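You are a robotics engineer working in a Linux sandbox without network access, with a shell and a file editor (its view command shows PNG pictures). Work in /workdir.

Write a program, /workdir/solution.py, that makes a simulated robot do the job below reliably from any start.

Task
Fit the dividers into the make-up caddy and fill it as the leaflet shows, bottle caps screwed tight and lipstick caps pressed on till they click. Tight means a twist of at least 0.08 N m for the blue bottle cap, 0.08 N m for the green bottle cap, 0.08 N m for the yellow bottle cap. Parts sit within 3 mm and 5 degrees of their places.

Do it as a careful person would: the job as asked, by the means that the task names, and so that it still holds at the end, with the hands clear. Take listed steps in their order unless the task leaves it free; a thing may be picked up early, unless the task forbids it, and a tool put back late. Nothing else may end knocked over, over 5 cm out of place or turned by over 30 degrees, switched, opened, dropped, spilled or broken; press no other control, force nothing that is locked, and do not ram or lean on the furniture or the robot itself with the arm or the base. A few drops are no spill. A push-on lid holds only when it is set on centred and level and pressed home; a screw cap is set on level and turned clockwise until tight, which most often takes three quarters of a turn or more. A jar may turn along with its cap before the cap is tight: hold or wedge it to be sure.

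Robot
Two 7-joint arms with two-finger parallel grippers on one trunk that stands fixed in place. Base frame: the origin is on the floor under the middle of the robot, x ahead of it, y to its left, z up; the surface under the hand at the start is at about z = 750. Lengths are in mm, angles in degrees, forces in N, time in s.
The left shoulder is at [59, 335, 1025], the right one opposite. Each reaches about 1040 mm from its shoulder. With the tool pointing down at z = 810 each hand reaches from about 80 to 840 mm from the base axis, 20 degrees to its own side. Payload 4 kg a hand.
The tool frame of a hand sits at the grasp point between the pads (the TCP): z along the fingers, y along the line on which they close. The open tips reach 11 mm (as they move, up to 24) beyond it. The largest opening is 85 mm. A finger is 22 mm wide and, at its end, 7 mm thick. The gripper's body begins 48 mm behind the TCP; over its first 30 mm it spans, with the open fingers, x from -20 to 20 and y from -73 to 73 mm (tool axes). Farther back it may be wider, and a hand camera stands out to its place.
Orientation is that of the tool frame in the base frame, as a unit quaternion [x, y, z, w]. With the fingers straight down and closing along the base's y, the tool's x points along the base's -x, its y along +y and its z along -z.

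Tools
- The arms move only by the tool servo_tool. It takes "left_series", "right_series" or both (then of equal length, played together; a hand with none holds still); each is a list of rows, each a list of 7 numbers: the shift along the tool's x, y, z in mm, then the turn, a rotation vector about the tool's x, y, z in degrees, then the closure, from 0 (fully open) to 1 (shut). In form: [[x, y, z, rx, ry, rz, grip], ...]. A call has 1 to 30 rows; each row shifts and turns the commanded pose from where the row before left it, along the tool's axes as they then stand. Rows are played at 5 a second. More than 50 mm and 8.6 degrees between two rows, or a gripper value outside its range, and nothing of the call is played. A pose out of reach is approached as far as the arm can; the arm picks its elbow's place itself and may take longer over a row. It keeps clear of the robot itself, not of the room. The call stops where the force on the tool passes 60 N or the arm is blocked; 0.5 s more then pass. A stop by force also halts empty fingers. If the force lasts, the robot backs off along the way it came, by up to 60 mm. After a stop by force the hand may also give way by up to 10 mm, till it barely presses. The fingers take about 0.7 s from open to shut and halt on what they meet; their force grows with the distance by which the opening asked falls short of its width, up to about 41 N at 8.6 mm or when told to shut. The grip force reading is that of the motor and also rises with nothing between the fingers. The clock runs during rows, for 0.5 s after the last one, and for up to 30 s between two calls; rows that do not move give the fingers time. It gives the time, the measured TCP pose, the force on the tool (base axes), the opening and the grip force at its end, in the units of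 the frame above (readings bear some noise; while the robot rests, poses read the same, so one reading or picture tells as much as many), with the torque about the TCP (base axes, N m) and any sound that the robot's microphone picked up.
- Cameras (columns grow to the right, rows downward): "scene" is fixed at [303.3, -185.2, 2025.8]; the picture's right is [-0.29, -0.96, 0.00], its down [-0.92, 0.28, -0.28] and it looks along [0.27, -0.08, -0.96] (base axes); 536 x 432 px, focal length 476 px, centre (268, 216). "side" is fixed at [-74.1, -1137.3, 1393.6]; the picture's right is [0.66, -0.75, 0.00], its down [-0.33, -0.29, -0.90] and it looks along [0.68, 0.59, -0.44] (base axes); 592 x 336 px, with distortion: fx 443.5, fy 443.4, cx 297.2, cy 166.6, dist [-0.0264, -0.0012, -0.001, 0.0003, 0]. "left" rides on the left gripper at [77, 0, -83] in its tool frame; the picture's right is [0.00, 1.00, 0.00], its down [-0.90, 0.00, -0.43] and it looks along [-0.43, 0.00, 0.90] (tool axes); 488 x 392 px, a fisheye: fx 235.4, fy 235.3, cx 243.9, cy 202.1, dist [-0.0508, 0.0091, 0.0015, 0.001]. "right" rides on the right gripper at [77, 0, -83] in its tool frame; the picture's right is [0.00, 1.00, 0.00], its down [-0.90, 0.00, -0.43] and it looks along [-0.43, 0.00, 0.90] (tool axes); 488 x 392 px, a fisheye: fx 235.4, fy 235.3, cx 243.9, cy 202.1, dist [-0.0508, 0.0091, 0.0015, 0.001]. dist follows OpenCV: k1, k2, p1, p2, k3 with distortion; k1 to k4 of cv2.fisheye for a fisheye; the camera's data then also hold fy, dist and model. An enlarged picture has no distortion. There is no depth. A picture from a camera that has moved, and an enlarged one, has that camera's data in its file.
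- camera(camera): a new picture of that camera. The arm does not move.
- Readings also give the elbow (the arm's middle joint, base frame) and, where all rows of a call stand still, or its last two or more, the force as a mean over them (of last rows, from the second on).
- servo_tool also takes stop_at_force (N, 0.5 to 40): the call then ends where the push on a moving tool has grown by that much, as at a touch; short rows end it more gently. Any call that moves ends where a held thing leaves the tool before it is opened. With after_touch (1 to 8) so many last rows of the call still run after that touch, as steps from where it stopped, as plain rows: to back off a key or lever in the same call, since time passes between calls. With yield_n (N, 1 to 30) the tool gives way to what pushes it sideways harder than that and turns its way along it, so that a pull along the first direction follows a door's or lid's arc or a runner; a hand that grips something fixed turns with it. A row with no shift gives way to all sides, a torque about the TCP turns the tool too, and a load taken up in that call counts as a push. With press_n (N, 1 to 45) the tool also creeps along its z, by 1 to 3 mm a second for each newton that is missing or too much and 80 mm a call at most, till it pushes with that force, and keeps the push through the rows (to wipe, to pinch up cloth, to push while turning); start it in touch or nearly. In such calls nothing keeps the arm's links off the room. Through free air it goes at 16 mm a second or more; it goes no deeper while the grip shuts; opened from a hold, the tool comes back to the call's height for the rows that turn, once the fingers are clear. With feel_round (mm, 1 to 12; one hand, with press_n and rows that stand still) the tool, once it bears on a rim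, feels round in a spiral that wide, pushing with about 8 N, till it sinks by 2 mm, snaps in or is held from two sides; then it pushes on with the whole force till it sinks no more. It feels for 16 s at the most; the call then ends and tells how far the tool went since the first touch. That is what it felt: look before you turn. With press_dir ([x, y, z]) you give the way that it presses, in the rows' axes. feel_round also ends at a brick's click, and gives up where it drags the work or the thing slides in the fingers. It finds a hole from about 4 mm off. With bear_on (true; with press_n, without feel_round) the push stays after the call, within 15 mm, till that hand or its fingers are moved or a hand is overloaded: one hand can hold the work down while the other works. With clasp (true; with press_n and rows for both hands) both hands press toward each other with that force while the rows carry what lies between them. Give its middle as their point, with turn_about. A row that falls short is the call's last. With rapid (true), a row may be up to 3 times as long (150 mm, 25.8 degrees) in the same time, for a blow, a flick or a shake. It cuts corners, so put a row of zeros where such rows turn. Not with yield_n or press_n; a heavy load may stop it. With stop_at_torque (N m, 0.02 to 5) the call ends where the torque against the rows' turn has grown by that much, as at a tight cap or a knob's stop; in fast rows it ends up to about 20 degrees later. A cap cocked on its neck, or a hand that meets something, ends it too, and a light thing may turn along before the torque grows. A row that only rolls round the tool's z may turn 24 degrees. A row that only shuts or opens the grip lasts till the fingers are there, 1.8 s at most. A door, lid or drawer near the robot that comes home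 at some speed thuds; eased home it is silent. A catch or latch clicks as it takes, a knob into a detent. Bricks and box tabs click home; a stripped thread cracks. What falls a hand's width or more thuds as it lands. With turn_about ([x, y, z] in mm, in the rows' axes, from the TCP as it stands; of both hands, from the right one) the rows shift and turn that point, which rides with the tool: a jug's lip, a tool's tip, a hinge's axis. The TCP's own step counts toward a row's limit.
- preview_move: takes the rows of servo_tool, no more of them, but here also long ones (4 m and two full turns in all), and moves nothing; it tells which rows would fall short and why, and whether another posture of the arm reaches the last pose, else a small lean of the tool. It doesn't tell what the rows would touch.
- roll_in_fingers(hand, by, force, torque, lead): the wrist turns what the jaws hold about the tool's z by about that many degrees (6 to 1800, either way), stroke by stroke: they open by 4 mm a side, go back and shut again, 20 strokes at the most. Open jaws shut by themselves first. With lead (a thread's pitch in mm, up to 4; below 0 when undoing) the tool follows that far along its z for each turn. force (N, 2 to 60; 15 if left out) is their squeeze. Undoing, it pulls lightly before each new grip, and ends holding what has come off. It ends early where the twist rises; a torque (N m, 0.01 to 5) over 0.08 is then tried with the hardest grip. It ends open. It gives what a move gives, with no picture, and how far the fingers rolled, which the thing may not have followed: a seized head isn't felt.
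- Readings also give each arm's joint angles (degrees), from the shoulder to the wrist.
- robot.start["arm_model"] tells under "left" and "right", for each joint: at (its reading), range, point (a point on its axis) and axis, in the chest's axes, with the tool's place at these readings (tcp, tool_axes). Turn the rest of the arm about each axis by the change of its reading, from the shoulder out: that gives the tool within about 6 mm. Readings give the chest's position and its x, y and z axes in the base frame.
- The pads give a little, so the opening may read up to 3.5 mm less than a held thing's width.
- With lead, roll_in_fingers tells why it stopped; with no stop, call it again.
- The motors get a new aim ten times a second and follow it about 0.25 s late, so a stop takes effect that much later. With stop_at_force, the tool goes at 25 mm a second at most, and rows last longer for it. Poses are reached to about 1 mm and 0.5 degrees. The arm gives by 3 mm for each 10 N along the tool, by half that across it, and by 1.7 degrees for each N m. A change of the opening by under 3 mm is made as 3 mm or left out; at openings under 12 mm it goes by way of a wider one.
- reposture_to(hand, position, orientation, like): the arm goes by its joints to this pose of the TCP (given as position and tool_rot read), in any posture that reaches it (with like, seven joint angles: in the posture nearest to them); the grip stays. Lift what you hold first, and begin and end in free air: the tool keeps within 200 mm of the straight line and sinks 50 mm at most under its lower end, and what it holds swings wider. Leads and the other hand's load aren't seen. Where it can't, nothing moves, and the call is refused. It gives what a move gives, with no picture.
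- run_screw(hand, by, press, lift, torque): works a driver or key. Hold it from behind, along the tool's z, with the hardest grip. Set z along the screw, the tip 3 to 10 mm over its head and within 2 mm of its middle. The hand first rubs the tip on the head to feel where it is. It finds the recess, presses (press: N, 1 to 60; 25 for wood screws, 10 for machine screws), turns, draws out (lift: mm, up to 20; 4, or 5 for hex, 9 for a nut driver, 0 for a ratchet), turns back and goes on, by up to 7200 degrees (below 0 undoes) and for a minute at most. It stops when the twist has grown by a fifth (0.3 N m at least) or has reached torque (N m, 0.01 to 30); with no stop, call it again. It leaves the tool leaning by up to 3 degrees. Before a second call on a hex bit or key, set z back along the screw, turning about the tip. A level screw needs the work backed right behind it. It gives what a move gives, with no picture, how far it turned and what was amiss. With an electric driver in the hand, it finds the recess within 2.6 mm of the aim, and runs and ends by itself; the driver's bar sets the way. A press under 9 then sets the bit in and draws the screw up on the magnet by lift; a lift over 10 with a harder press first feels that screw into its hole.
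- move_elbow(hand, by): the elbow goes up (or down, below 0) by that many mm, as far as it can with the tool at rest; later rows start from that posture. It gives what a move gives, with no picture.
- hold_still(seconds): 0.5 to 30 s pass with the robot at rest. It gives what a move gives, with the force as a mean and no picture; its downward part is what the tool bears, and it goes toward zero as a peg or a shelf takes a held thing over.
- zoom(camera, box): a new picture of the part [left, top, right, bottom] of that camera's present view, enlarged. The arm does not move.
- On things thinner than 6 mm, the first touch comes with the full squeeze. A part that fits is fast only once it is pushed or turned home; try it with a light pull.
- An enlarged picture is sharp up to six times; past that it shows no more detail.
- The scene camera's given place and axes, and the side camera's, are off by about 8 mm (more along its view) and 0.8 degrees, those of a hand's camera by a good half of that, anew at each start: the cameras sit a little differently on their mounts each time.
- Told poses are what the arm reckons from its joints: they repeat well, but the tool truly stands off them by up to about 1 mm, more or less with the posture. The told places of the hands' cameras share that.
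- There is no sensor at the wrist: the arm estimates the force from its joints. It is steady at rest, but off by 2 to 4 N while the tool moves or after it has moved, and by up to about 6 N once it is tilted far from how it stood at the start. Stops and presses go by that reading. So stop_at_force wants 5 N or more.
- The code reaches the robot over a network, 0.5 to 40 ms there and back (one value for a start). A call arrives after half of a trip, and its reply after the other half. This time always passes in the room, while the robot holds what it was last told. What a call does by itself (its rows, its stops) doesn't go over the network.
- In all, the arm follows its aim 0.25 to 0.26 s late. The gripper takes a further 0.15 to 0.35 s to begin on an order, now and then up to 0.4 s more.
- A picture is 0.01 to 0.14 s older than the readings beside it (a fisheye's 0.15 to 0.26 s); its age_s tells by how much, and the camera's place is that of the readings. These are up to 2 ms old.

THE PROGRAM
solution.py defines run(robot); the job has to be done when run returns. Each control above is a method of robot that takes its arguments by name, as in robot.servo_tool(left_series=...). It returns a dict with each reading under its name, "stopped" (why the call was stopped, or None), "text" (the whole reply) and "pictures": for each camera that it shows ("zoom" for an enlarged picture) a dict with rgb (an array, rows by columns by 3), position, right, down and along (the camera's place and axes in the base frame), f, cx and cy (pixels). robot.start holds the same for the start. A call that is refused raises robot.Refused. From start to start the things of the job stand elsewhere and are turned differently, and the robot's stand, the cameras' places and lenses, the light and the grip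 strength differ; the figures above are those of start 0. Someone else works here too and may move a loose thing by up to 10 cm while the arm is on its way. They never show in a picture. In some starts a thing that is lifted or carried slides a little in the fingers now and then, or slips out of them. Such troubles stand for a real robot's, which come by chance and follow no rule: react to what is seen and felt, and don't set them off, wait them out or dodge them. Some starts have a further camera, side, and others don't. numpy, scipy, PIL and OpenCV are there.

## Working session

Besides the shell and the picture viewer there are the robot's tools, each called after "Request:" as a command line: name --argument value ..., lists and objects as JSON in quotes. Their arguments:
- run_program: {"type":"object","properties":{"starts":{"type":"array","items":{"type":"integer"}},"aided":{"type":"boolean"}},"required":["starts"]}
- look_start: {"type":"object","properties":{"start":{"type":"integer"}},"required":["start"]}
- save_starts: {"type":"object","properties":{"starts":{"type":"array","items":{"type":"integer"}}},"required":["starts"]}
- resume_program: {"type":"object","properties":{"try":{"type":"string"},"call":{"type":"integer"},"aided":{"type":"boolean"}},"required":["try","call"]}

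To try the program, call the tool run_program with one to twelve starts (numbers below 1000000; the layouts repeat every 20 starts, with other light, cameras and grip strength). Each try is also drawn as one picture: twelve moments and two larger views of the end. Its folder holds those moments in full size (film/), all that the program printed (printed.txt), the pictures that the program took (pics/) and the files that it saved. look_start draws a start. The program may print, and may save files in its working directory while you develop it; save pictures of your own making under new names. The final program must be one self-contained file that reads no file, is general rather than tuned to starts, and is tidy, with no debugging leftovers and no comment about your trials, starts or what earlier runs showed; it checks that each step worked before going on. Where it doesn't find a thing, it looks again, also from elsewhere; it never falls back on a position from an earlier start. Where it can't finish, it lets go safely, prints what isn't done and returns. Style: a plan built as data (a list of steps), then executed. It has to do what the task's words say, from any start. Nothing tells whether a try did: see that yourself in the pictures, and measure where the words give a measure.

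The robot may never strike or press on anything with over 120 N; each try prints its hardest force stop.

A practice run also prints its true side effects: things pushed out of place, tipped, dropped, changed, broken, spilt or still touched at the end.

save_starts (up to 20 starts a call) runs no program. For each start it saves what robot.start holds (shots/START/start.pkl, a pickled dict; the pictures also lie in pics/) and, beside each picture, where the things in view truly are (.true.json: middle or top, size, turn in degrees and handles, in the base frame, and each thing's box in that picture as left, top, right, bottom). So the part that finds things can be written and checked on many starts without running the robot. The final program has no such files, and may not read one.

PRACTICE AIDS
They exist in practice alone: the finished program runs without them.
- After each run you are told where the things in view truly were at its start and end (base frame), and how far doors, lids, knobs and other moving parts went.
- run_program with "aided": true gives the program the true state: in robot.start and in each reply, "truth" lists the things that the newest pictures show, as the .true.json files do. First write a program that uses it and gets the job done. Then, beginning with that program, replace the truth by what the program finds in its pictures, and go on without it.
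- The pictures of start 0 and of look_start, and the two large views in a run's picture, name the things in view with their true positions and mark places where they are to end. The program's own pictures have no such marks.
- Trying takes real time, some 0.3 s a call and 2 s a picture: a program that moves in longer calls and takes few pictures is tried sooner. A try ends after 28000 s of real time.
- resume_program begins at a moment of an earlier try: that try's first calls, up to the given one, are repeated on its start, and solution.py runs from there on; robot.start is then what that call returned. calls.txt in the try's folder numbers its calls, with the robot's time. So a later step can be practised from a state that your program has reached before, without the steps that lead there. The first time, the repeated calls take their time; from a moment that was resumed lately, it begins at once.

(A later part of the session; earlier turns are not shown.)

```bash
cd /workdir && ls && wc -l src/*.py && cat src/a_geometry.py
```

```text
__pycache__
base.py
cal.pkl
cal2.pkl
col.py
dev.py
dims.py
draw.py
drop.py
ed.py
fing.py
lg.py
main.py
mk.sh
mkr.py
mont.py
pics
rect.py
ref.py
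refit.py
runs
shots
show.py
sm.sh
solution.py
src
src_bak1
start0
t1.py
t2.py
t3.py
t4.py
t5.py
t6.py
tail.py
tr.py
tro.py
v
x1.py
  260 src/a_geometry.py
  227 src/b_vision.py
  168 src/c_search.py
  212 src/d_arm.py
   93 src/e_grasp.py
  617 src/f_job.py
 1577 total
"""Fit out and fill the make-up caddy with a two-armed robot.

The hand cameras are calibrated on the robot's own fingers. Things are found by colour and
measured by fitting their outlines in several pictures. PLAN lists the steps; each is carried
out, checked with the cameras and, if need be, tried again. Units: mm, degrees, N, N m.
"""
import functools
import itertools
import re
from collections import Counter, namedtuple

import cv2
import numpy as np
from numpy.lib.stride_tricks import sliding_window_view
from scipy.ndimage import gaussian_filter1d
from scipy.spatial.transform import Rotation

DESK_Z, MAT_Z = 750.0, 756.0
GROOVES = (-48, 0, 48)  # along the rack
UP = np.array([0.0, 0.0, 1.0])


# ------------------------------------------------------------------ poses (4 x 4 matrices)

def pose_of(rotation=np.eye(3), position=(0, 0, 0)):
    pose = np.eye(4)
    pose[:3, :3], pose[:3, 3] = rotation, position
    return pose


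def shift(x=0.0, y=0.0, z=0.0):
    return pose_of(position=(x, y, z))


def turn(x=0.0, y=0.0, z=0.0):
    return pose_of(Rotation.from_rotvec([x, y, z], degrees=True).as_matrix())


def inverse(pose):
    return pose_of(pose[:3, :3].T, -pose[:3, :3].T @ pose[:3, 3])


def carry(pose, points):
    return np.asarray(points, float) @ pose[:3, :3].T + pose[:3, 3]


def rotation_vector(pose):
    return Rotation.from_matrix(pose[:3, :3]).as_rotvec(degrees=True)


def unit(vectors):
    return vectors / (np.linalg.norm(vectors, axis=-1, keepdims=True) + 1e-12)


def heading(vector):
    return np.degrees(np.arctan2(vector[1], vector[0]))


def level(angle):
    return np.array([np.cos(np.radians(angle)), np.sin(np.radians(angle)), 0.0])


def angle_between(a, b):
    return np.degrees(np.arccos(np.clip(unit(a) @ unit(b), -1, 1)))


def wrap(angle, period=360):
    return (angle + period / 2) % period - period / 2


# ------------------------------------------------------------------ shapes

class Solid:
    """A convex piece of one colour: a block with rounded corners and edges, or a cylinder."""

    FACES = unit(np.array([level(a) for a in range(0, 360, 45)] + [UP, -UP]))
    SPACING = 2.0

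    def __init__(self, colour, size, heights, corner=0.0, fillet=0.0, at=(0, 0), clear_above=-np.inf, on_edge=False):
        if np.isscalar(size):
            size, corner = (size, size), size / 2
        self.colour, self.clear_above = colour, clear_above
        self.axes = [0, 2, 1] if on_edge else [0, 1, 2]
        arc = np.linspace(0, np.pi / 2, 9 if corner else 2)
        bend = np.linspace(0, np.pi / 2, 4 if fillet else 1)
        corner = max(corner, fillet)
        points = []
        for sx, sy, b in itertools.product((1, -1), (1, -1), bend):
            radius, rise = corner - fillet * (1 - np.cos(b)), fillet * (1 - np.sin(b))
            x = at[0] + sx * (size[0] / 2 - corner + radius * np.cos(arc))
            y = at[1] + sy * (size[1] / 2 - corner + radius * np.sin(arc))
            for z in (heights[0] + rise, heights[1] - rise):
                points.append(np.c_[x, y, np.full(len(arc), z)])
        self.points = np.unique(np.vstack(points).round(4), axis=0)[:, self.axes]
        self.middle = np.array([at[0], at[1], np.mean(heights)])[self.axes]
        self.half, self.corner = np.array([*size, heights[1] - heights[0]]) / 2, corner
        self.limits = (self.points @ self.FACES.T).max(0)

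    def outline(self, eye):
        """Points along the silhouette as seen from eye, and its outward normals there."""
        rays = self.points - eye
        ahead = unit(self.middle - eye)
        across = unit(np.cross(ahead, np.eye(3)[np.argmin(abs(ahead))]))
        flat = rays @ np.c_[across, np.cross(ahead, across)] / np.maximum(rays @ ahead, 1)[:, None]
        ring = self.points[cv2.convexHull(flat.astype(np.float32), returnPoints=False).ravel()]
        sides = np.roll(ring, -1, 0) - ring
        normals = np.cross(sides, unit(ring - eye))
        lengths = np.linalg.norm(normals, axis=1)
        normals = unit(normals) * np.sign(np.sum(normals * (ring - self.middle), 1))[:, None]
        ends = np.cumsum(lengths)
        marks = np.arange(self.SPACING / 2, ends[-1], self.SPACING)
        k = np.searchsorted(ends, marks)
        points = ring[k] + sides[k] * (1 - (ends[k] - marks) / lengths[k])[:, None]
        clear = points[:, 2] > self.clear_above
        return points[clear], normals[k][clear]

    def distance(self, points):
        """Distance of points from the surface, below zero inside."""
        beyond = abs(points - self.middle)[:, self.axes] - self.half
        flat = beyond[:, :2] + self.corner
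        side = np.linalg.norm(flat.clip(0), axis=1) + flat.max(1).clip(max=0) - self.corner
        both = np.c_[side, beyond[:, 2]]
        return np.linalg.norm(both.clip(0), axis=1) + both.max(1).clip(max=0)


def blocked(solids, pose, eye, points, reach=0.995):
    """Whether the rays from eye meet any of these pieces within reach times the way to the points."""
    if not solids:
        return np.zeros(len(points), bool)
    faces = Solid.FACES @ pose[:3, :3].T
    rate = (faces @ (points - eye).T + 1e-9)[:, None]
    room = np.array([solid.limits for solid in solids]) - faces @ (eye - pose[:3, 3])
    when = room.T[:, :, None] / rate
    enter, leave = np.where(rate < 0, when, 0).max(0), np.where(rate > 0, when, reach).min(0)
    return np.any(enter < leave.clip(max=reach), 0)


class FingerEdges:
    """Straight edges of the open gripper that its camera sees against the desk (tool frame)."""

    colour = "black"
    # from, to, outward, number of samples; the other finger is the mirror image
    EDGES = [((6, 42.66, 11), (-6, 42.66, 11), (0, -1, 0), 10),
             ((-11, 42.66, 5), (-11, 42.66, -24.5), (0, -1, 0), 16),
             ((-11, 43.66, -26.47), (-11, 46.16, -26.47), (0, 0, -1), 4),
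             ((9.82, 44.16, 9.17), (9.82, 47.66, 9.17), (0, 0, 1), 4),
             ((10.01, 8.9, -48.45), (10.01, 16, -48.45), (0, 0, 1), 8),
             ((10.01, 1.98, -50.05), (10.01, 6.72, -48.77), (0, 0, 1), 6)]
    FINE_EDGES = [((11, 44.25, 5), (11, 44.25, -24.5), (0, 1, 0), 12),
                  ((11, 44.96, -26.47), (11, 48.16, -26.47), (0, 0, 1), 4)]

    def __init__(self, fine):
        rows = [np.array([point, np.subtract(b, a), out]) * [1, side, 1]
                for side in (1, -1) for a, b, out, n in self.EDGES + self.FINE_EDGES * fine
                for point in np.linspace(a, b, n)]
        self.points, self.along, self.outward = np.array(rows).transpose(1, 0, 2)

    def outline(self, eye):
        normals = unit(np.cross(self.along, self.points - eye))
        return self.points, normals * np.sign(np.sum(normals * self.outward, 1))[:, None]


def fingertip(opening):
    """How far the fingertips reach beyond the TCP."""
    return np.sqrt(57.49 ** 2 - (37 - (85.4 - opening) / 2) ** 2) - 33


@functools.cache
def hand_solids(opening):
    """The gripper, its camera and the wrist in the tool frame; the camera comes last."""
    tip, inner = fingertip(opening), opening / 2
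    solids = [Solid("black", (40, 76), (-80, -48.5)), Solid("black", 92, (-310, -80)),
              Solid("black", (28, 50), (-125, -80), at=(-44, 0))]
    for side in (1, -1):
        pad = sorted((side * inner, side * (inner + 7)))
        solids += [Solid("black", (22, 12), pad, corner=5, at=(0, tip - 6), on_edge=True),
                   Solid("black", (22, 13), (tip - 37.5, tip - 5.5), at=(0, side * (inner + 6.5))),
                   Solid("black", (36, 30), (tip - 60, tip - 37.5), at=(0, side * (inner + 15))),
                   Solid("black", (40, 34), (-100, tip - 60), at=(0, side * (max(inner, 20) + 17)))]
    return solids + [Solid("black", (62, 46), (-190, -75), at=(76, 0))]


def solids_of(kind, colour):
    """The pieces of a thing. Its origin is the middle of its foot."""
    if kind == "caddy":
        wall = dict(heights=(0, 38), fillet=2, clear_above=35.5)
        return ([Solid(colour, (128, 5), at=(0, y), **wall) for y in (-39.5, 39.5)]
                + [Solid(colour, (5, 74), at=(x, 0), **wall) for x in (-66.5, 66.5)])
    return {"rack": lambda: [Solid(colour, (142, 58), (0, 16), fillet=1)],
            "full rack": lambda: solids_of("rack", colour) + [
                Solid("pink", (4, 73), (6, 42), at=(x, 0)) for x in GROOVES],
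            "long divider": lambda: [Solid(colour, (127, 36), (-2, 2), corner=3, at=(0, 18), on_edge=True)],
            "short divider": lambda: [Solid(colour, (73, 36), (-2, 2), corner=3, at=(0, 18), on_edge=True)],
            "bottle": lambda: [Solid(colour, (33, 33), (0, 62), corner=4, fillet=4), Solid(colour, 14.5, (62, 73))],
            "bottle cap": lambda: [Solid(colour, 26, (0, 20), fillet=1)],
            "closed bottle": lambda: solids_of("bottle", colour)[:1] + [Solid(colour, 26, (62, 82), fillet=1)],
            "lipstick": lambda: [Solid(colour, 23.2, (0, 43), fillet=1), Solid("gold", 17.2, (43.5, 56)),
                                 Solid(colour, 12.3, (50, 71), fillet=6.1)],
            "lipstick cap": lambda: [Solid(colour, 23, (0, 35), fillet=1)],
            "closed lipstick": lambda: [Solid(colour, 23.1, (0, 77), fillet=1)]}[kind]()


class Thing:
    """A thing of the job and what is known of it."""

    def __init__(self, kind, colour, solids=None):
        self.colour = colour
        self.become(kind, solids)
        self.pose, self.refuted = None, []  # refuted: poses in which a close-up did not show it
        self.steady = False  # it stands on level ground
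        self.checked = False  # it has been seen closely enough to be taken
        self.base, self.place = None, None  # what it has been put in or on, and its pose in that thing's frame

    def become(self, kind, solids=None):
        self.kind, self.solids = kind, solids or solids_of(kind, self.colour)
        points = np.vstack([solid.points for solid in self.solids])
        self.size = np.ptp(points, axis=0)
        self.middle = np.array([0, 0, self.size[2] / 2])
        self.corners = np.array(list(itertools.product(*zip(points.min(0), points.max(0)))))
        self.__dict__.pop("skin", None)

    def __str__(self):
        return f"{self.colour} {self.kind}"

    @property
    def centre(self):
        return carry(self.pose, self.middle)

    @property
    def tilt(self):
        return angle_between(self.pose[:3, 2], UP)

    def body(self, pose=None):
        return self.solids, self.pose if pose is None else pose

    def flipped(self):
        """The change of pose that turns it upside down in its place."""
        return shift(*self.middle) @ turn(x=180) @ shift(*-self.middle)

    def rested(self, attitude, height):
        """Its pose in that attitude, above the origin, with its lowest point at that height."""
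        centred = attitude @ shift(*-self.middle)
        return shift(z=height - self.lowest(centred)) @ centred

    def labelled(self, local):
        """Which points, in its own frame, lie at the height of its white labels."""
        return (abs(local[:, 2] - 45) < 11) & self.kind.endswith("bottle")

    def distance(self, local):
        return np.min([solid.distance(local) for solid in self.solids], 0)

    def skin(self):
        """Points all over its surface, in its own frame."""
        axes = [np.linspace(a, b, int((b - a) / 2.5) + 2) for a, b in zip(self.corners[0], self.corners[-1])]
        points = np.stack(np.meshgrid(*axes), -1).reshape(-1, 3)
        return points[abs(self.distance(points) + 1) < 1.5]

    def lowest(self, pose):
        return min(carry(pose, solid.points)[:, 2].min() for solid in self.solids)
```

```bash
cd /workdir && cat src/b_vision.py
```

```text
# ------------------------------------------------------------------ pictures

# hue and saturation, with the desk taken as white
COLOURS = {"pink": (-9, 0.28), "wood": (30, 0.5), "red": (-2, 0.76), "gold": (39, 0.72),
           "purple": (299, 0.55), "green": (137, 0.35), "yellow": (49, 0.6), "cream": (35, 0.04),
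           "mat": (158, 0.22), "blue": (212, 0.51), "orange": (18, 0.74)}
CAMERA_MOUNT = shift(77, 0, -83) @ turn(y=-25.5) @ turn(z=90)


def chroma(hue, saturation):
    """Colour as a point in a plane, where the warm-cool axis of the light counts for less."""
    angle = np.radians(hue - 35)
    return np.stack([0.6 * saturation * np.cos(angle), saturation * np.sin(angle)], -1)


@functools.cache
def colour_table(colour, lenient):
    """From 0 to 1: how surely a pixel has that colour, by its shares of red and of green.
    The lenient table goes on falling away from the colour, so it also ranks tinted pixels."""
    red, green = (np.mgrid[:200, :200] + 0.5) / 200
    hsv = cv2.cvtColor(np.float32(np.dstack([red, green, (1 - red - green).clip(0)])), cv2.COLOR_RGB2HSV)
    seen = chroma(hsv[..., 0], hsv[..., 1])
    away = {name: np.linalg.norm(seen - chroma(*typical), axis=-1) for name, typical in COLOURS.items()}
    own = away.pop(colour)
    lead = np.min(list(away.values()), 0).clip(max=0.22) - own
    return np.float32(np.clip(0.5 + lead / 0.06, 0, 1) - lenient * own / 0.12)


def likeness(rgb, colour, lenient=False):
    red, green, blue = np.moveaxis(rgb, -1, 0)
    total = red + green + blue + 1e-4
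    table, lit = colour_table(colour, lenient), np.clip(total / 0.12 - 1.5, 0, 1)
    return lit * table[np.int32(199.9 * red / total), np.int32(199.9 * green / total)] + (1 - lit) * table[66, 66]


def camera_pose(picture):
    axes = np.array([picture["right"], picture["down"], picture["along"]]).T
    return pose_of(Rotation.from_matrix(axes).as_matrix(), picture["position"])


def pixels_of(lens, points):
    """Where points, given in a camera's frame, appear in its picture."""
    if lens.get("model") != "fisheye":
        flat = points[..., :2] / np.maximum(points[..., 2:], 1e-3)
    else:
        angle = np.arctan2(np.linalg.norm(points[..., :2], axis=-1), points[..., 2]).clip(max=1.5)
        bent = angle * (1 + sum(k * angle ** (2 * i + 2) for i, k in enumerate(lens["dist"])))
        flat = unit(points[..., :2]) * bent[..., None]
    return flat * [lens["f"], lens.get("fy", lens["f"])] + [lens["cx"], lens["cy"]]


class View:
    """A white-balanced picture, its camera's pose and the pieces of the robot that may be in it."""

    def __init__(self, picture, pose, white, hands=()):
        self.lens, self.pose, self.hands = picture, pose, list(hands)
        self.rgb = cv2.GaussianBlur(picture["rgb"].astype(np.float32) / np.float32(white), (0, 0), 0.6)
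        self.eye, self.wide, self.maps = pose[:3, 3], picture.get("model") == "fisheye", {}

    def pixels(self, points):
        return pixels_of(self.lens, carry(inverse(self.pose), points))

    def sample(self, image, points):
        """Values of an image of this view at a two-dimensional array of points in the room."""
        at = (self.pixels(points) - 0.5).clip(-9, 9999).astype(np.float32)
        return cv2.remap(image, at[..., 0], at[..., 1], cv2.INTER_LINEAR, borderMode=cv2.BORDER_REPLICATE)

    def colour_map(self, colour):
        if colour not in self.maps:
            self.maps[colour] = likeness(self.rgb, colour)
        return self.maps[colour]

    def shows(self, points, bodies=()):
        """Which points lie in the picture, with neither the robot nor these bodies in front."""
        at = self.pixels(points)
        seen = np.all((at > 4) & (at < np.array(self.rgb.shape[1::-1]) - 4), 1)
        if self.wide:
            seen &= np.linalg.norm(at - [self.lens["cx"], self.lens["cy"]], axis=1) < self.lens["f"]
        for solids, pose in self.hands + list(bodies):
            seen[seen] = ~blocked(solids, pose, self.eye, points[seen])
        return seen

    def grain(self, points):
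        """The size of a pixel at these points."""
        return np.linalg.norm(points - self.eye, axis=-1) / self.lens["f"]

    def edges(self, points, normals, reach, colour, labelled):
        """How far out along each normal a piece of that colour ends; NaN where no edge is seen.
        Where the piece is labelled, a strong edge between any colours will do."""
        step = 0.5 * self.grain(points).mean()
        margin = 4 if self.wide else 6
        count = max(int(reach / step), 4) + margin
        offsets = np.arange(-count, count + 1) * step
        lines = points[:, None] + offsets[:, None] * normals[:, None]
        beside = np.cross(normals, unit(points - self.eye))[:, None] * step * 2
        spread = (0,) if self.wide else (-1.5, 0, 1.5)
        rgb = np.mean([self.sample(self.rgb, lines + k * beside) for k in spread], 0)
        slope = gaussian_filter1d(rgb, 1.5, axis=1, order=1)[:, margin:-margin]
        smooth = gaussian_filter1d(rgb, 1.5, axis=1)
        if colour == "black":
            strength = slope.mean(2)
        elif colour == "cream":
            strength = -slope.mean(2) * (likeness(smooth, colour)[:, :-2 * margin] > 0.3)
        else:
            like = likeness(smooth, colour, lenient=not self.wide)
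            ends = like[:, :-2 * margin] - like[:, 2 * margin:] > 0.4
            strength = np.linalg.norm(slope, axis=2) * np.maximum(ends, 0.25 * labelled[:, None])
        offsets = offsets[margin:-margin]
        best = np.argmax(strength * (1 - 0.5 * (offsets / offsets[-1]) ** 2), 1)
        inner = best.clip(1, len(offsets) - 2)
        before, peak, after = (strength[np.arange(len(best)), inner + k] for k in (-1, 0, 1))
        fine = np.clip(0.5 * (before - after) / np.minimum(before - 2 * peak + after, -1e-9), -1, 1)
        return np.where((peak > 0.007) & (inner == best), offsets[inner] + fine * step, np.nan)


# ------------------------------------------------------------------ fitting outlines

# A thing, its expected pose, and how far (x, y, z in mm, then degrees) it may be off in a frame.
Guess = namedtuple("Guess", "thing pose frame spread")
Match = namedtuple("Match", "pose score")
SLIDING = (5, 5, 0.01, 0.01, 0.01, 8)
HOLLOW = 0.15  # a cap's open end is darker in the middle by more than this share, its top by less


def resting(thing, pose=None, spread=SLIDING):
    pose = thing.pose if pose is None else pose
    return Guess(thing, pose, shift(*carry(pose, thing.middle)), spread)


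def visible_outline(view, solid, pose, bodies):
    """The part of a piece's silhouette that stands out in a view, in the base frame."""
    points, normals = solid.outline(carry(inverse(pose), view.eye))
    points, normals = carry(pose, points), normals @ pose[:3, :3].T
    bodies = [([other for other in solids if other is not solid], place) for solids, place in bodies]
    beside = points + normals * 0.8
    keep = view.shows(points, bodies) & view.shows(beside)
    for solids, place in bodies:
        keep &= ~blocked([other for other in solids if other.colour == solid.colour], place, view.eye, beside, 9)
    return points[keep], normals[keep]


def fit(guess, views, others=(), reaches=(6, 3, 1.5, 1)):
    """Move the guessed thing till its outline lies on the edges in all views.

    Each view's edges may be biased, and each but the first may be slightly out of place.
    The match's score is the share of the outline that an edge confirms."""
    thing, frame = guess.thing, guess.frame
    spread = np.concatenate([guess.spread] + [[0.5 if k else 0.01] * 3 + [0.3] for k in range(len(views))])
    state, pose = np.zeros(len(spread)), guess.pose
    for reach in (*reaches, reaches[-1]):
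        rows, gaps, grains = [np.zeros((0, len(state)))], [[]], [[]]
        for at, view in zip(range(6, len(state), 4), views):
            bodies = [(solids, shift(*state[at:at + 3]) @ place) for solids, place in (thing.body(pose), *others)]
            for solid in thing.solids:
                points, normals = visible_outline(view, solid, bodies[0][1], bodies)
                if len(points) < 3:
                    continue
                grain, labelled = view.grain(points), thing.labelled(carry(inverse(pose), points))
                row = np.zeros((len(points), len(state)))
                row[:, :3] = normals @ frame[:3, :3]
                row[:, 3:6] = np.radians(np.cross(points - carry(frame, state[:3]), normals)) @ frame[:3, :3]
                row[:, at:at + 3], row[:, at + 3] = normals, grain
                rows.append(row)
                grains.append(grain)
                gaps.append(view.edges(points, normals, reach, solid.colour, labelled) - state[at + 3] * grain)
        rows, gaps, grains = np.vstack(rows), np.concatenate(gaps), np.concatenate(grains)
        score = np.sum(abs(gaps) < 0.4 + 0.6 * grains) / max(len(gaps), 15 * len(views))
        found = np.isfinite(gaps)
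        rows, gaps, noise = rows[found], gaps[found], np.maximum(0.7 * grains[found], reach / 4)
        change = np.zeros(len(state))
        for _ in range(5):
            weighted = rows.T / (noise ** 2 + (gaps - rows @ change) ** 2) / 2
            change = np.linalg.solve(weighted @ rows + np.diag(spread ** -2.0), weighted @ gaps - state / spread ** 2)
        state += change
        pose = frame @ shift(*state[:3]) @ turn(*state[3:6]) @ inverse(frame) @ guess.pose
    return Match(pose, score)


def best_of(matches):
    return max(matches, key=lambda match: match.score, default=Match(None, 0))


def calibrate(picture):
    """From a close-up of the open fingers over the desk: the camera's true pose in the tool
    frame with its score, and the desk's colour."""
    white = np.median(picture["rgb"][20:200, 150:340].reshape(-1, 3), 0)
    view = View(picture, CAMERA_MOUNT, white)
    coarse, fine = (Thing("fingers", "black", [FingerEdges(f)]) for f in (False, True))
    spread, matches = (4, 4, 8, 0.6, 0.6, 0.6), []
    for depth in (0, -8, 8):
        start = CAMERA_MOUNT @ shift(z=depth) @ inverse(CAMERA_MOUNT)
        rough = fit(Guess(coarse, start, CAMERA_MOUNT, spread), [view], reaches=(11, 7, 4, 2, 1))
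        matches.append(fit(Guess(fine, rough.pose, CAMERA_MOUNT, spread), [view], reaches=(0.8, 0.5, 0.3)))
    best = best_of(matches)
    return Match(inverse(best.pose) @ CAMERA_MOUNT, best.score), white


def mark_contrast(thing, pose, views, others):
    """How plainly the ribs, the slots or the hollow end of a thing show where they are in this pose."""
    across = np.linspace(-4.5, 4.5, 25)
    if thing.kind == "caddy":
        lines = [[(x, y - 7, z) for y in across] for x in (-62.5, 62.5) for z in (12, 18, 24, 30)]
    elif thing.kind == "short divider":
        lines = [[(x - 5, 0, z) for x in across] for z in (13.5, 15, 16.5)]
    elif thing.kind == "long divider":
        lines = [[(x + slot, 0, z) for x in across] for slot in (-22, 22) for z in (24, 28, 32)]
    else:
        lines = [np.outer(across * thing.size[0] / 10, level(angle)) - UP for angle in range(0, 180, 20)]
        others = [*others, thing.body(pose)]
    points, seen = carry(pose, lines), []
    for view in views:
        clear = view.shows(points.reshape(-1, 3), others).reshape(points.shape[:2]).all(1)
        light = np.log(view.sample(view.rgb, points).max(2) + 0.05)
        dip = np.linspace(light[:, 0], light[:, -1], len(across)).T - light
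        seen += list((np.median(dip, 1) if "cap" in thing.kind else dip.std(1))[clear])
    return np.mean(seen) if seen else HOLLOW if "cap" in thing.kind else np.nan


def right_way_round(thing, views, others):
    """Of the poses that share a thing's outline, the one in which its marks show; None if unclear."""
    poses = [thing.pose] + [thing.pose @ turn(z=180)] * (thing.kind in ("caddy", "short divider"))
    poses += [pose @ thing.flipped() for pose in poses if thing.kind != "caddy"]
    contrasts = [mark_contrast(thing, pose, views, others) for pose in poses]
    ranked = np.sort([0.01] + contrasts)
    return poses[np.argmax(contrasts)] if ranked[-1] > 1.6 * ranked[-2] else None
```

```bash
cd /workdir && cat src/c_search.py
```

```text
# ------------------------------------------------------------------ searching the desk

class Mat:
    """The rectangle of the mat."""

    def __init__(self, corners):
        (x, y), size, angle = cv2.minAreaRect(np.float32(corners))
        if abs(wrap(angle, 180)) > 45:
            size, angle = size[::-1], angle + 90
        self.pose, self.half = shift(x, y, MAT_Z) @ turn(z=wrap(angle, 180)), np.array(size) / 2

    def overhang(self, points):
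        """How far points lie beyond the far or side edges, where the furnishings stand."""
        local = carry(inverse(self.pose), points)
        beyond = np.maximum(local[..., 0] - self.half[0], abs(local[..., 1]) - self.half[1])
        return np.minimum(beyond, local[..., 0] + self.half[0]).clip(0)

    def room(self, points):
        """How far points stay from the trolley on the left, the leaflet behind and the heap on the right."""
        x, y, z = carry(inverse(self.pose), points).T
        trolley = np.maximum(self.half[1] + 55 - y, -70 - x)
        leaflet = np.maximum(0.84 * (self.half[0] + 10 - x) + 0.54 * z, abs(y) - 240)
        return np.min([trolley, leaflet, 0.7 * (self.half[1] + 30 + y + z)], 0)

    def margin(self, point):
        """How far a point lies inside the edge, below zero off the mat."""
        return np.min(self.half - abs(carry(inverse(self.pose), point)[:2]))

    def support(self, point):
        return MAT_Z if self.margin(point) > 0 else DESK_Z


class Survey:
    """Several wide views laid over each other in level slices above the desk."""

    CELL = 3.0
    GRID = np.stack(np.meshgrid(np.arange(240, 960, CELL), np.arange(-600, 552, CELL), indexing="ij"), -1)
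    HEIGHTS = np.array([755.0, 765.0, 775.0, 785.0, 795.0, 808.0, 821.0])

    def __init__(self, views, mat=None):
        self.views, self.slices, self.votes = views, {}, {}
        self.mat = mat or self.find_mat()

    def overlay(self, images, z):
        """The mean of one image a view in the plane at z; near and steep views count most."""
        if z not in self.slices:
            points = np.dstack([self.GRID, np.full(self.GRID.shape[:2], z)])
            self.slices[z] = []
            for view in self.views:
                coarse = points[1::3, 1::3]
                away = np.linalg.norm(coarse - view.eye, axis=2)
                weight = view.shows(coarse.reshape(-1, 3)).reshape(away.shape) * (200 / away) ** 3
                at = (view.pixels(points) - 0.5).clip(-9, 9999).astype(np.float32)
                self.slices[z].append((at, cv2.resize(weight.astype(np.float32), points.shape[1::-1])))
        total = sum(cv2.remap(image, at, None, cv2.INTER_LINEAR) * weight
                    for image, (at, weight) in zip(images, self.slices[z]))
        return total / (0.01 + sum(weight for _, weight in self.slices[z]))

    def vote(self, colour, z):
        if (colour, z) not in self.votes:
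            self.votes[colour, z] = self.overlay([view.colour_map(colour) for view in self.views], z)
        return self.votes[colour, z]

    def find_mat(self):
        mask = cv2.morphologyEx(np.uint8(self.vote("mat", self.HEIGHTS[0]) > 0.45), cv2.MORPH_OPEN, np.ones((5, 5)))
        count, labels, stats, _ = cv2.connectedComponentsWithStats(mask)
        if count < 2 or stats[1:, 4].max() * self.CELL ** 2 < 50000:
            return None
        return Mat(self.GRID[labels == 1 + np.argmax(stats[1:, 4])])

    def windows(self, image, cells, thing, z):
        """For each cell the square of an image round it that can hold the thing, as a row;
        and the points of such a square at the origin."""
        count = int(np.linalg.norm(thing.size) / 2 / self.CELL) + 4
        x, y = np.mgrid[-count:count + 1, -count:count + 1] * self.CELL
        rows = sliding_window_view(np.pad(np.float32(image), count), x.shape)[cells].reshape(-1, x.size)
        return rows, np.c_[x.ravel(), y.ravel(), np.full(x.size, z)]

    @staticmethod
    def peaks(scores, places, poses, count):
        """The best few distinct poses from a table of scores by place and by orientation."""
        least, found = max(0.05, 0.4 * scores.max(initial=0)), []
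        while len(found) < count and scores.max(initial=0) > least:
            i, k = np.unravel_index(np.argmax(scores), scores.shape)
            found.append(shift(*places[i]) @ poses[k])
            alike = [np.linalg.norm(rotation_vector(inverse(poses[k]) @ pose)) < 50 for pose in poses]
            scores[np.ix_(np.linalg.norm(places - places[i], axis=1) < 30, alike)] = 0
        return found

    def blobs(self, thing, attitude, foot, yaws, count=6):
        """Likely poses of a thing in one attitude: its colour fills the inside, but not a shell."""
        poses = [thing.rested(turn(z=yaw) @ attitude, foot) for yaw in yaws]
        strongest = np.max([self.vote(thing.solids[-1].colour, z) for z in self.HEIGHTS], 0)
        cells = cv2.dilate(np.float32(strongest), np.ones((7, 7))) > 0.55
        cells &= self.mat.overhang(np.dstack([self.GRID, strongest])) < 130
        scores, volume = 0, 1e-6
        for z in self.HEIGHTS:
            votes = sum(self.vote(colour, z) for colour in {solid.colour for solid in thing.solids})
            rows, points = self.windows(votes, cells, thing, z)
            local = np.vstack([carry(inverse(pose), points) for pose in poses])
            depth = thing.distance(local)
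            inside = np.float32((depth < 0) & ~thing.labelled(local)).reshape(len(poses), -1)
            shell = np.float32((depth > 4) & (depth < 9) & (z > foot)).reshape(len(poses), -1)
            scores, volume = scores + rows @ inside.T - 0.8 * (rows * rows * rows) @ shell.T, volume + inside.sum(1)
        return self.peaks(scores / volume, self.GRID[cells], poses, count)

    def rims(self, caddy):
        """Likely poses of the caddy: its rim is a rectangle of thin bright lines."""
        lights = [np.log(view.rgb.min(2) + 0.1) for view in self.views]
        ridges = [np.tanh(8 * (light - cv2.GaussianBlur(light, (0, 0), 3))) for light in lights]
        x, y = np.mgrid[-28:29, -28:29] * self.CELL
        points, found = np.c_[x.ravel(), y.ravel(), np.full(x.size, 30)], []
        for foot in (DESK_Z, MAT_Z):
            ridge, scores = self.overlay(ridges, foot + 36), []
            poses = [shift(z=foot) @ turn(z=yaw) for yaw in range(0, 180, 4)]
            for pose in poses:
                walls = [np.float32(s.distance(points @ pose[:3, :3]) < 0).reshape(x.shape) for s in caddy.solids]
                sides = [cv2.filter2D(ridge, -1, wall / wall.sum()).ravel() for wall in walls]
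                scores.append(np.mean(sides, 0) + np.min(sides, 0))
            found += self.peaks(np.transpose(scores), self.GRID.reshape(-1, 2), poses, 2)
        return found

    def candidates(self, thing, known, thorough):
        """Poses in which a thing may stand or lie; if thorough, also leaning and on top of others."""
        if thing.kind == "caddy":
            return self.rims(thing)
        if "rack" in thing.kind:
            return self.blobs(thing, np.eye(4), MAT_Z, range(0, 180, 6))
        if "divider" in thing.kind:
            poses = [shift(*rack.centre[:2], MAT_Z + 6) @ turn(z=heading(rack.pose[:, 0])) @ shift(x) @ turn(z=90)
                     for rack in known if rack.kind == "rack" for x in GROOVES]
            leaning = [turn(x=20), turn(x=45), turn(x=70), turn(y=15) @ turn(x=90), turn(y=35) @ turn(x=90)]
        else:
            poses = self.blobs(thing, np.eye(4), MAT_Z - 2, range(0, 90, 15) if thing.kind.endswith("bottle") else [0])
            leaning = [turn(x=25), turn(x=50), turn(x=70), turn(x=115)]
        lying = range(0, 180 if "cap" in thing.kind or "divider" in thing.kind else 360, 15)
        poses += self.blobs(thing, turn(x=90), DESK_Z + 3, lying)
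        if thorough:
            poses += [pose for foot in (772, 793) for pose in self.blobs(thing, turn(x=90), foot, lying, 3)]
            poses += [pose for lean in leaning for pose in self.blobs(thing, lean, MAT_Z, range(0, 360, 15), 3)]
        return poses

    def match(self, thing, pose, known):
        """The fit from that pose; it counts for nothing inside another thing, and for less where refuted."""
        centre = carry(pose, thing.middle)
        views = sorted((v for v in self.views if v.shows(centre[None])[0]), key=lambda v: v.grain(centre))[:5]
        if len(views) < 2:
            return Match(pose, 0)
        near = [other for other in known if other.base is not thing and np.linalg.norm(other.centre - centre) < 120]
        contents = [other.body(pose @ other.place) for other in known if other.base is thing]
        tilt = 0.01 if contents else 1 if thing.size[0] > 130 else 12
        pose, score = fit(resting(thing, pose, (8, 8, 4, tilt, tilt, 15)), views,
                          [other.body() for other in near] + contents, (8, 6, 4, 2))
        centre = carry(pose, [thing.middle])
        inside = any(other.distance(carry(inverse(other.pose), centre))[0] < thing.size.min() / 4
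                     for other in near if other.colour == thing.colour)
        refuted = any(np.linalg.norm(carry(other, thing.middle) - centre) < 8
                      and abs(other[:3, 2] @ pose[:3, 2]) > 0.95 for other in thing.refuted)
        return Match(pose, 0 if inside else score - 0.15 * refuted)

    def find(self, thing, known, likely=(), thorough=False):
        """The best match for a thing among the known ones; a good one at a likely pose will do."""
        best = best_of(self.match(thing, pose, known) for pose in likely)
        if best.score > 0.75:
            return best
        return best_of([best] + [self.match(thing, pose, known) for pose in self.candidates(thing, known, thorough)])
```

```bash
cd /workdir && cat src/d_arm.py src/e_grasp.py
```

```text
# ------------------------------------------------------------------ the arms

class Fault(Exception):
    """Something went wrong that another try may mend, if need be after looking for a thing."""

    def __init__(self, message, missing=None):
        super().__init__(message)
        self.missing = missing


DOWN = turn(y=180)  # fingers down, camera on the robot's side
CLEAR_Z = 850.0  # whatever stays above this height passes over all the things


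def tool_pose(position, yaw, lean=0.0):
    """Fingers down and turned by yaw, then leant so that they point towards the camera's side."""
    return shift(*position) @ turn(z=yaw) @ DOWN @ turn(y=lean)


def yaw_and_lean(pose):
    """Split a tool's orientation into a turn about the vertical and a level rotation vector."""
    lean = unit(np.cross(-UP, pose[:3, 2])) * angle_between(-UP, pose[:3, 2])
    return heading(-(turn(*-lean) @ pose)[:3, 0]), lean


class Arm:
    """One arm with its gripper and camera."""

    UPPER, FORE, WRIST = 420.8, 314.4, 309.0
    SPAN = 85.2
    EXTREMES = [(107, y, z) for y in (-23, 23) for z in (-75, -190)] + [(0, -73, -60), (0, 73, -60)]

    def __init__(self, robot, name):
        self.robot, self.name = robot, name
        self.side = 1 if name == "left" else -1
        start = robot.start
        chest = pose_of(np.transpose(start["chest axes"]), start["chest position"])
        self.shoulder = carry(chest, start["arm_model"][name]["point"][1])
        self.lens = start["pictures"][name]
        self.mount, self.white = CAMERA_MOUNT, (1, 1, 1)
        self.closure, self.clicked = 0.0, False
        self.held, self.hold, self.width = None, None, 0  # the load, its pose in the tool frame, its width
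        self.aim = None  # the load's goal in the frame of its base
        self.mat = None
        self.note(start)

    def note(self, reply):
        """Take over the readings of a reply."""
        self.reply, self.settled = reply, False
        rotation = Rotation.from_quat(reply[self.name + "_tool_rot"]).as_matrix()
        self.pose = pose_of(rotation, reply[self.name + "_position"])
        self.opening = max(reply[self.name + "_grip_width"], 0)
        self.torque = reply[self.name + "_moment"][2]
        self.clicked |= bool(re.search(r"heard:.*(snap|click)", reply.get("text", "")))
        if self.held:
            self.held.pose = self.pose @ self.hold

    def wait(self):
        self.note(self.robot.hold_still(seconds=0.5))

    def keep_hold(self):
        """Make sure that the load is still between the fingers."""
        if self.held and self.opening < self.width - 3:
            thing, self.held = self.held, None
            raise Fault(f"the {thing} has slipped from the fingers", thing)

    # what the arm can reach

    def twist(self, pose):
        """Roughly the last joint's angle: zero with the camera facing away from the shoulder."""
        return wrap(yaw_and_lean(pose)[0] - heading(pose[:3, 3] - self.shoulder) - 180)

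    def strain(self, pose):
        """How awkward a pose is for this arm; infinite out of reach."""
        wrist = pose[:3, 3] - self.WRIST * pose[:3, 2]
        span = np.linalg.norm(wrist - self.shoulder)
        if not 310 < span < 722 or wrist[0] < 200:
            return np.inf
        along = (wrist - self.shoulder) / span
        slope = np.arccos((span ** 2 + self.FORE ** 2 - self.UPPER ** 2) / (2 * span * self.FORE))
        forearm = along * np.cos(slope) - unit(UP - along * along[2]) * np.sin(slope)
        bend, twist = angle_between(forearm, pose[:3, 2]), abs(self.twist(pose))
        if bend > 104 or twist > 162:
            return np.inf
        cost = max(span - 690, 0) / 30 + max(twist - 110, 0) / 50 + max(20 - bend, 0) / 10
        if self.mat:
            elbow = wrist - self.FORE * forearm + (0, 60 * self.side, 0)
            room = min(self.mat.room(np.linspace(wrist, elbow, 6)).min() - 60,
                       self.mat.room(carry(pose, self.EXTREMES)).min() - 10)
            cost += max(-room, 0) / 3
        return cost

    def raised(self, pose, opening, load=None):
        """That pose, lifted till the hand and its load (a thing and its hold) clear everything."""
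        lowest = min(carry(pose, solid.points)[:, 2].min() for solid in hand_solids(round(opening)))
        if load:
            lowest = min(lowest, load[0].lowest(pose @ load[1]))
        return shift(z=max(CLEAR_Z - lowest, 0)) @ pose

    # moving

    def play(self, poses, **options):
        """Pass through these poses, one a row. Returns why the robot stopped early, or None."""
        return self.steps([inverse(a) @ b for a, b in zip([self.pose] + poses, poses)], **options)

    def steps(self, steps, **options):
        """Make these steps in the tool's own frame."""
        rows = [[*step[:3, 3].tolist(), *rotation_vector(step).tolist(), self.closure] for step in steps]
        for k in range(0, len(rows), 30):
            self.note(self.robot.servo_tool(**{self.name + "_series": rows[k:k + 30]}, **options))
            self.keep_hold()
            if self.reply["stopped"]:
                return self.reply["stopped"]
        return None

    def way(self, start, goal, pace):
        """Poses along a straight way, with the yaw changing the way round that the wrist allows."""
        (yaw, lean), (goal_yaw, goal_lean) = yaw_and_lean(start), yaw_and_lean(goal)
        twist = self.twist(start)
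        if abs(twist) > 150:
            twist += 360 * round((-self.side * self.reply[self.name + "_joint angles"][6] - twist) / 360)
        swing = wrap(goal_yaw - yaw)
        if abs(swing) > 15:
            sweep = heading(goal[:3, 3] - self.shoulder) - heading(start[:3, 3] - self.shoulder)
            swing = self.twist(goal) - twist + sweep
        step = goal[:3, 3] - start[:3, 3]
        count = max(np.linalg.norm(step) / pace, (abs(swing) + np.linalg.norm(goal_lean - lean)) / 8.2, 1)
        return [shift(*start[:3, 3] + share * step) @ turn(*lean + share * (goal_lean - lean))
                @ turn(z=yaw + share * swing) @ DOWN for share in np.linspace(0, 1, int(np.ceil(count)) + 1)[1:]]

    def follow(self, poses, within=2.5):
        """Move through free air and make sure of arriving."""
        goal = poses[-1]
        for _ in range(3):
            stopped = self.play(poses + [goal])
            error = inverse(goal) @ self.pose
            off = max(np.linalg.norm(error[:3, 3]), 2 * np.linalg.norm(rotation_vector(error)))
            if stopped or off < within or off > 25:
                break
            poses = self.way(self.pose, goal, 10)
        if stopped or off > 6:
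            raise Fault(f"the {self.name} arm did not arrive ({stopped or 'out of reach'})")

    def move(self, goal, pace=25, within=2.5):
        self.follow(self.way(self.pose, goal, pace), within)

    def rise(self):
        """Go straight up till the hand and its load clear everything."""
        self.move(self.raised(self.pose, self.opening, self.held and (self.held, self.hold)), 12)

    def travel(self, goal):
        """Go up, across above all things, and down to the goal."""
        load = self.held and (self.held, self.hold)
        pace = 30 if load else 40
        start, end = (self.raised(pose, self.opening, load) for pose in (self.pose, goal))
        poses = [self.raised(pose, self.opening, load) for pose in self.way(start, end, pace)]
        if start[2, 3] > self.pose[2, 3] + 1:
            poses = self.way(self.pose, start, 20) + [start] + poses
        if end[2, 3] > goal[2, 3] + 1:
            poses += [end] + self.way(end, goal, 20)
        self.follow(poses)

    def feel(self, goal, pace, force):
        """Move straight towards the goal till something pushes back. Returns whether it did."""
        return bool(self.play(self.way(self.pose, goal, pace), stop_at_force=force))

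    def press(self, force, **options):
        self.steps([np.eye(4)] * 5, press_n=force, **options)

    def roll(self, angle, pace, **options):
        """Turn about the tool's z, clockwise for a hand that points down."""
        count = max(int(np.ceil(abs(angle) / pace)), 1)
        return self.steps([turn(z=angle / count)] * count, **options)

    def grip(self, opening):
        closure = float(np.clip(1 - opening / self.SPAN, 0, 1))
        if closure != self.closure:
            self.closure = closure
            self.play([self.pose])

    def let_go(self, opening):
        self.held = None
        self.grip(opening)

    # looking

    def picture(self, box=None):
        if not self.settled:
            self.wait()
        self.settled = True
        if box is None:
            picture = self.robot.camera(camera=self.name)["pictures"][self.name]
        else:
            picture = self.robot.zoom(camera=self.name, box=[int(edge) for edge in box])["pictures"]["zoom"]
        self.pose[:3, :3] = (camera_pose(picture) @ inverse(CAMERA_MOUNT))[:3, :3]
        return picture

    def look(self, points=None, at_load=False):
        """A wide view, or a close-up that holds these points."""
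        box = None
        if points is not None:
            at = pixels_of(self.lens, carry(inverse(self.pose @ self.mount), points))
            half = np.clip(np.ptp(at, axis=0).max() / 2 + 14, 42, 190)
            middle = np.clip((at.min(0) + at.max(0)) / 2, half, np.array(self.lens["rgb"].shape[1::-1]) - half)
            box = np.r_[middle - half, middle + half]
        picture = self.picture(box)
        hands = [(hand_solids(round(self.opening))[:-1], self.pose.copy())]
        if self.held and not at_load:
            hands.append(self.held.body(self.pose @ self.hold))
        return View(picture, self.pose @ self.mount, self.white, hands)


# ------------------------------------------------------------------ choosing how to take and put

# A spot of the thing that comes between the pads, its width there, the ways the pads may face,
# and how far the hand is swung from above round the thing's x axis.
Grip = namedtuple("Grip", "spot width yaws swing", defaults=[0])
ANY_WAY, SQUARE_ON = range(0, 360, 15), range(0, 360, 90)
WORKING_GRIPS = {
    "caddy": [Grip((0, y, 24), 5, (0, 180)) for y in (-39.5, 39.5)]
    + [Grip((x, 14, 24), 5, (90, 270)) for x in (-66.5, 66.5)],
    "long divider": [Grip((0, 0, 27), 4, (0, 180))],
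    "short divider": [Grip((13, 0, 27), 4, (0, 180))],
    "bottle": [Grip((0, 0, 50), 33, SQUARE_ON)],
    "bottle cap": [Grip((0, 0, 15), 26, ANY_WAY)],
    "closed bottle": [Grip((0, 0, 77), 26, ANY_WAY)],
    "lipstick": [Grip((0, 0, 53), 17, ANY_WAY)],
    "lipstick cap": [Grip((0, 0, 25), 23, ANY_WAY)],
    "closed lipstick": [Grip((0, 0, 67), 23, ANY_WAY)]}
PASSING_GRIPS = {  # edge to edge at one end, which leaves room for the other hand
    kind: [Grip((x, 6 * side, 18), 36, (0, 180), -90 * side) for x in ends for side in (1, -1)]
    for kind, ends in (("long divider", (-48, 48)), ("short divider", (-25,)))}
MOVING_GRIPS = {
    **{kind: [Grip((x, 6 * side, 18), 36, (0, 180), -90 * side) for x in spots for side in (1, -1)]
       + [Grip((x, 0, z), 4, (0, 180), swing) for x in spots for z, swing in ((27, 0), (9, 180))]
       for kind, spots in (("long divider", (-52, -36, 0, 36, 52)), ("short divider", (-25, 10, 25)))},
    "bottle": [Grip((0, 0, z), 33, SQUARE_ON) for z in (42, 25)],
    "bottle cap": [Grip((0, 0, z), 26, ANY_WAY) for z in (12, 16)],
    "lipstick": [Grip((0, 0, 29), 23, ANY_WAY)],
    "lipstick cap": [Grip((0, 0, z), 23, ANY_WAY) for z in (20, 25)]}
PAD_INSET = 8.0  # from the fingertips back to the gripped spot
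FINGER_GAP = 6.0  # between each pad and the thing on the way in and out
PALM = -45.0  # no part of the load may lie farther back in the hand

# The arm, the tool's pose in the thing's frame, the width between the pads, the thing's new pose.
Transfer = namedtuple("Transfer", "arm grasp width goal")


def clearance(tool, opening, obstacles, mat):
    """The least distance of the hand in that pose from the desk and from the obstacles' points."""
    solids = hand_solids(round(opening))
    near = carry(inverse(tool), obstacles)
    near = near[np.linalg.norm(near - (0, 0, -45), axis=1) < 135]
    corners = carry(tool, np.vstack([solid.points for solid in solids]))
    lowest = corners[np.argmin(corners[:, 2])]
    floor = lowest[2] - (MAT_Z if mat.margin(lowest) > -15 else DESK_Z)
    return min([floor + 2] + [solid.distance(near).min(initial=99) for solid in solids])


def slant(tools):
    """The cost of not pointing straight down, and of pads that are not level with each other."""
    angle = np.degrees(np.arccos(np.clip(-tools[..., 2, 2], -1, 1)))
    return np.where(angle < 72, angle / 10 + (angle / 35) ** 2 + 10 * abs(tools[..., 2, 1]), np.inf)


def choose_transfer(arms, thing, grips, leans, goals, obstacles, mat, liking):
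    """The easiest way to take a thing and to put it at one of the goals; None if there is none.

    Leans are turns of the hand about its closing line, away from straight along the thing."""
    options = []
    for arm, grip, lean in itertools.product(arms, grips, leans):
        for yaw in grip.yaws:
            grasp = shift(*grip.spot) @ turn(x=grip.swing) @ tool_pose((0, 0, 0), yaw, lean)
            grasp = grasp @ shift(z=PAD_INSET - fingertip(grip.width))
            take = thing.pose @ grasp
            if slant(take) < np.inf and carry(inverse(grasp), thing.corners)[:, 2].min() > PALM:
                cost = arm.strain(take) + slant(take) + np.linalg.norm(thing.centre - arm.shoulder) / 100
                options.append((cost, Transfer(arm, grasp, grip.width, None)))

    def trouble(arm, tool, grasp, width):
        """How hard it is to get the open hand to this pose, and the load away from it."""
        strain = arm.strain(arm.raised(tool, width, (thing, inverse(grasp))))
        gap = clearance(tool, width + 2 * FINGER_GAP, obstacles, mat) if strain < np.inf else 0
        return np.inf if gap < 0.5 else strain + max(7 - gap, 0)

    best, known = (np.inf, None), {}
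    for cost, (arm, grasp, width, _) in sorted(options, key=lambda option: option[0]):
        if cost >= best[0]:
            break
        cost += trouble(arm, thing.pose @ grasp, grasp, width)
        puts = np.array(goals) @ grasp
        costs = cost + slant(puts) / 2
        for k in np.argsort(costs):
            if costs[k] >= best[0]:
                break
            key = arm.name, (puts[k].round(1) + 0.0).tobytes()
            if key not in known:
                known[key] = arm.strain(puts[k]) + liking(arm, puts[k])
                if known[key] < np.inf:
                    known[key] += trouble(arm, puts[k], grasp, width)
            if costs[k] + known[key] < best[0]:
                best = costs[k] + known[key], Transfer(arm, grasp, width, goals[k])
    return best[1]
```

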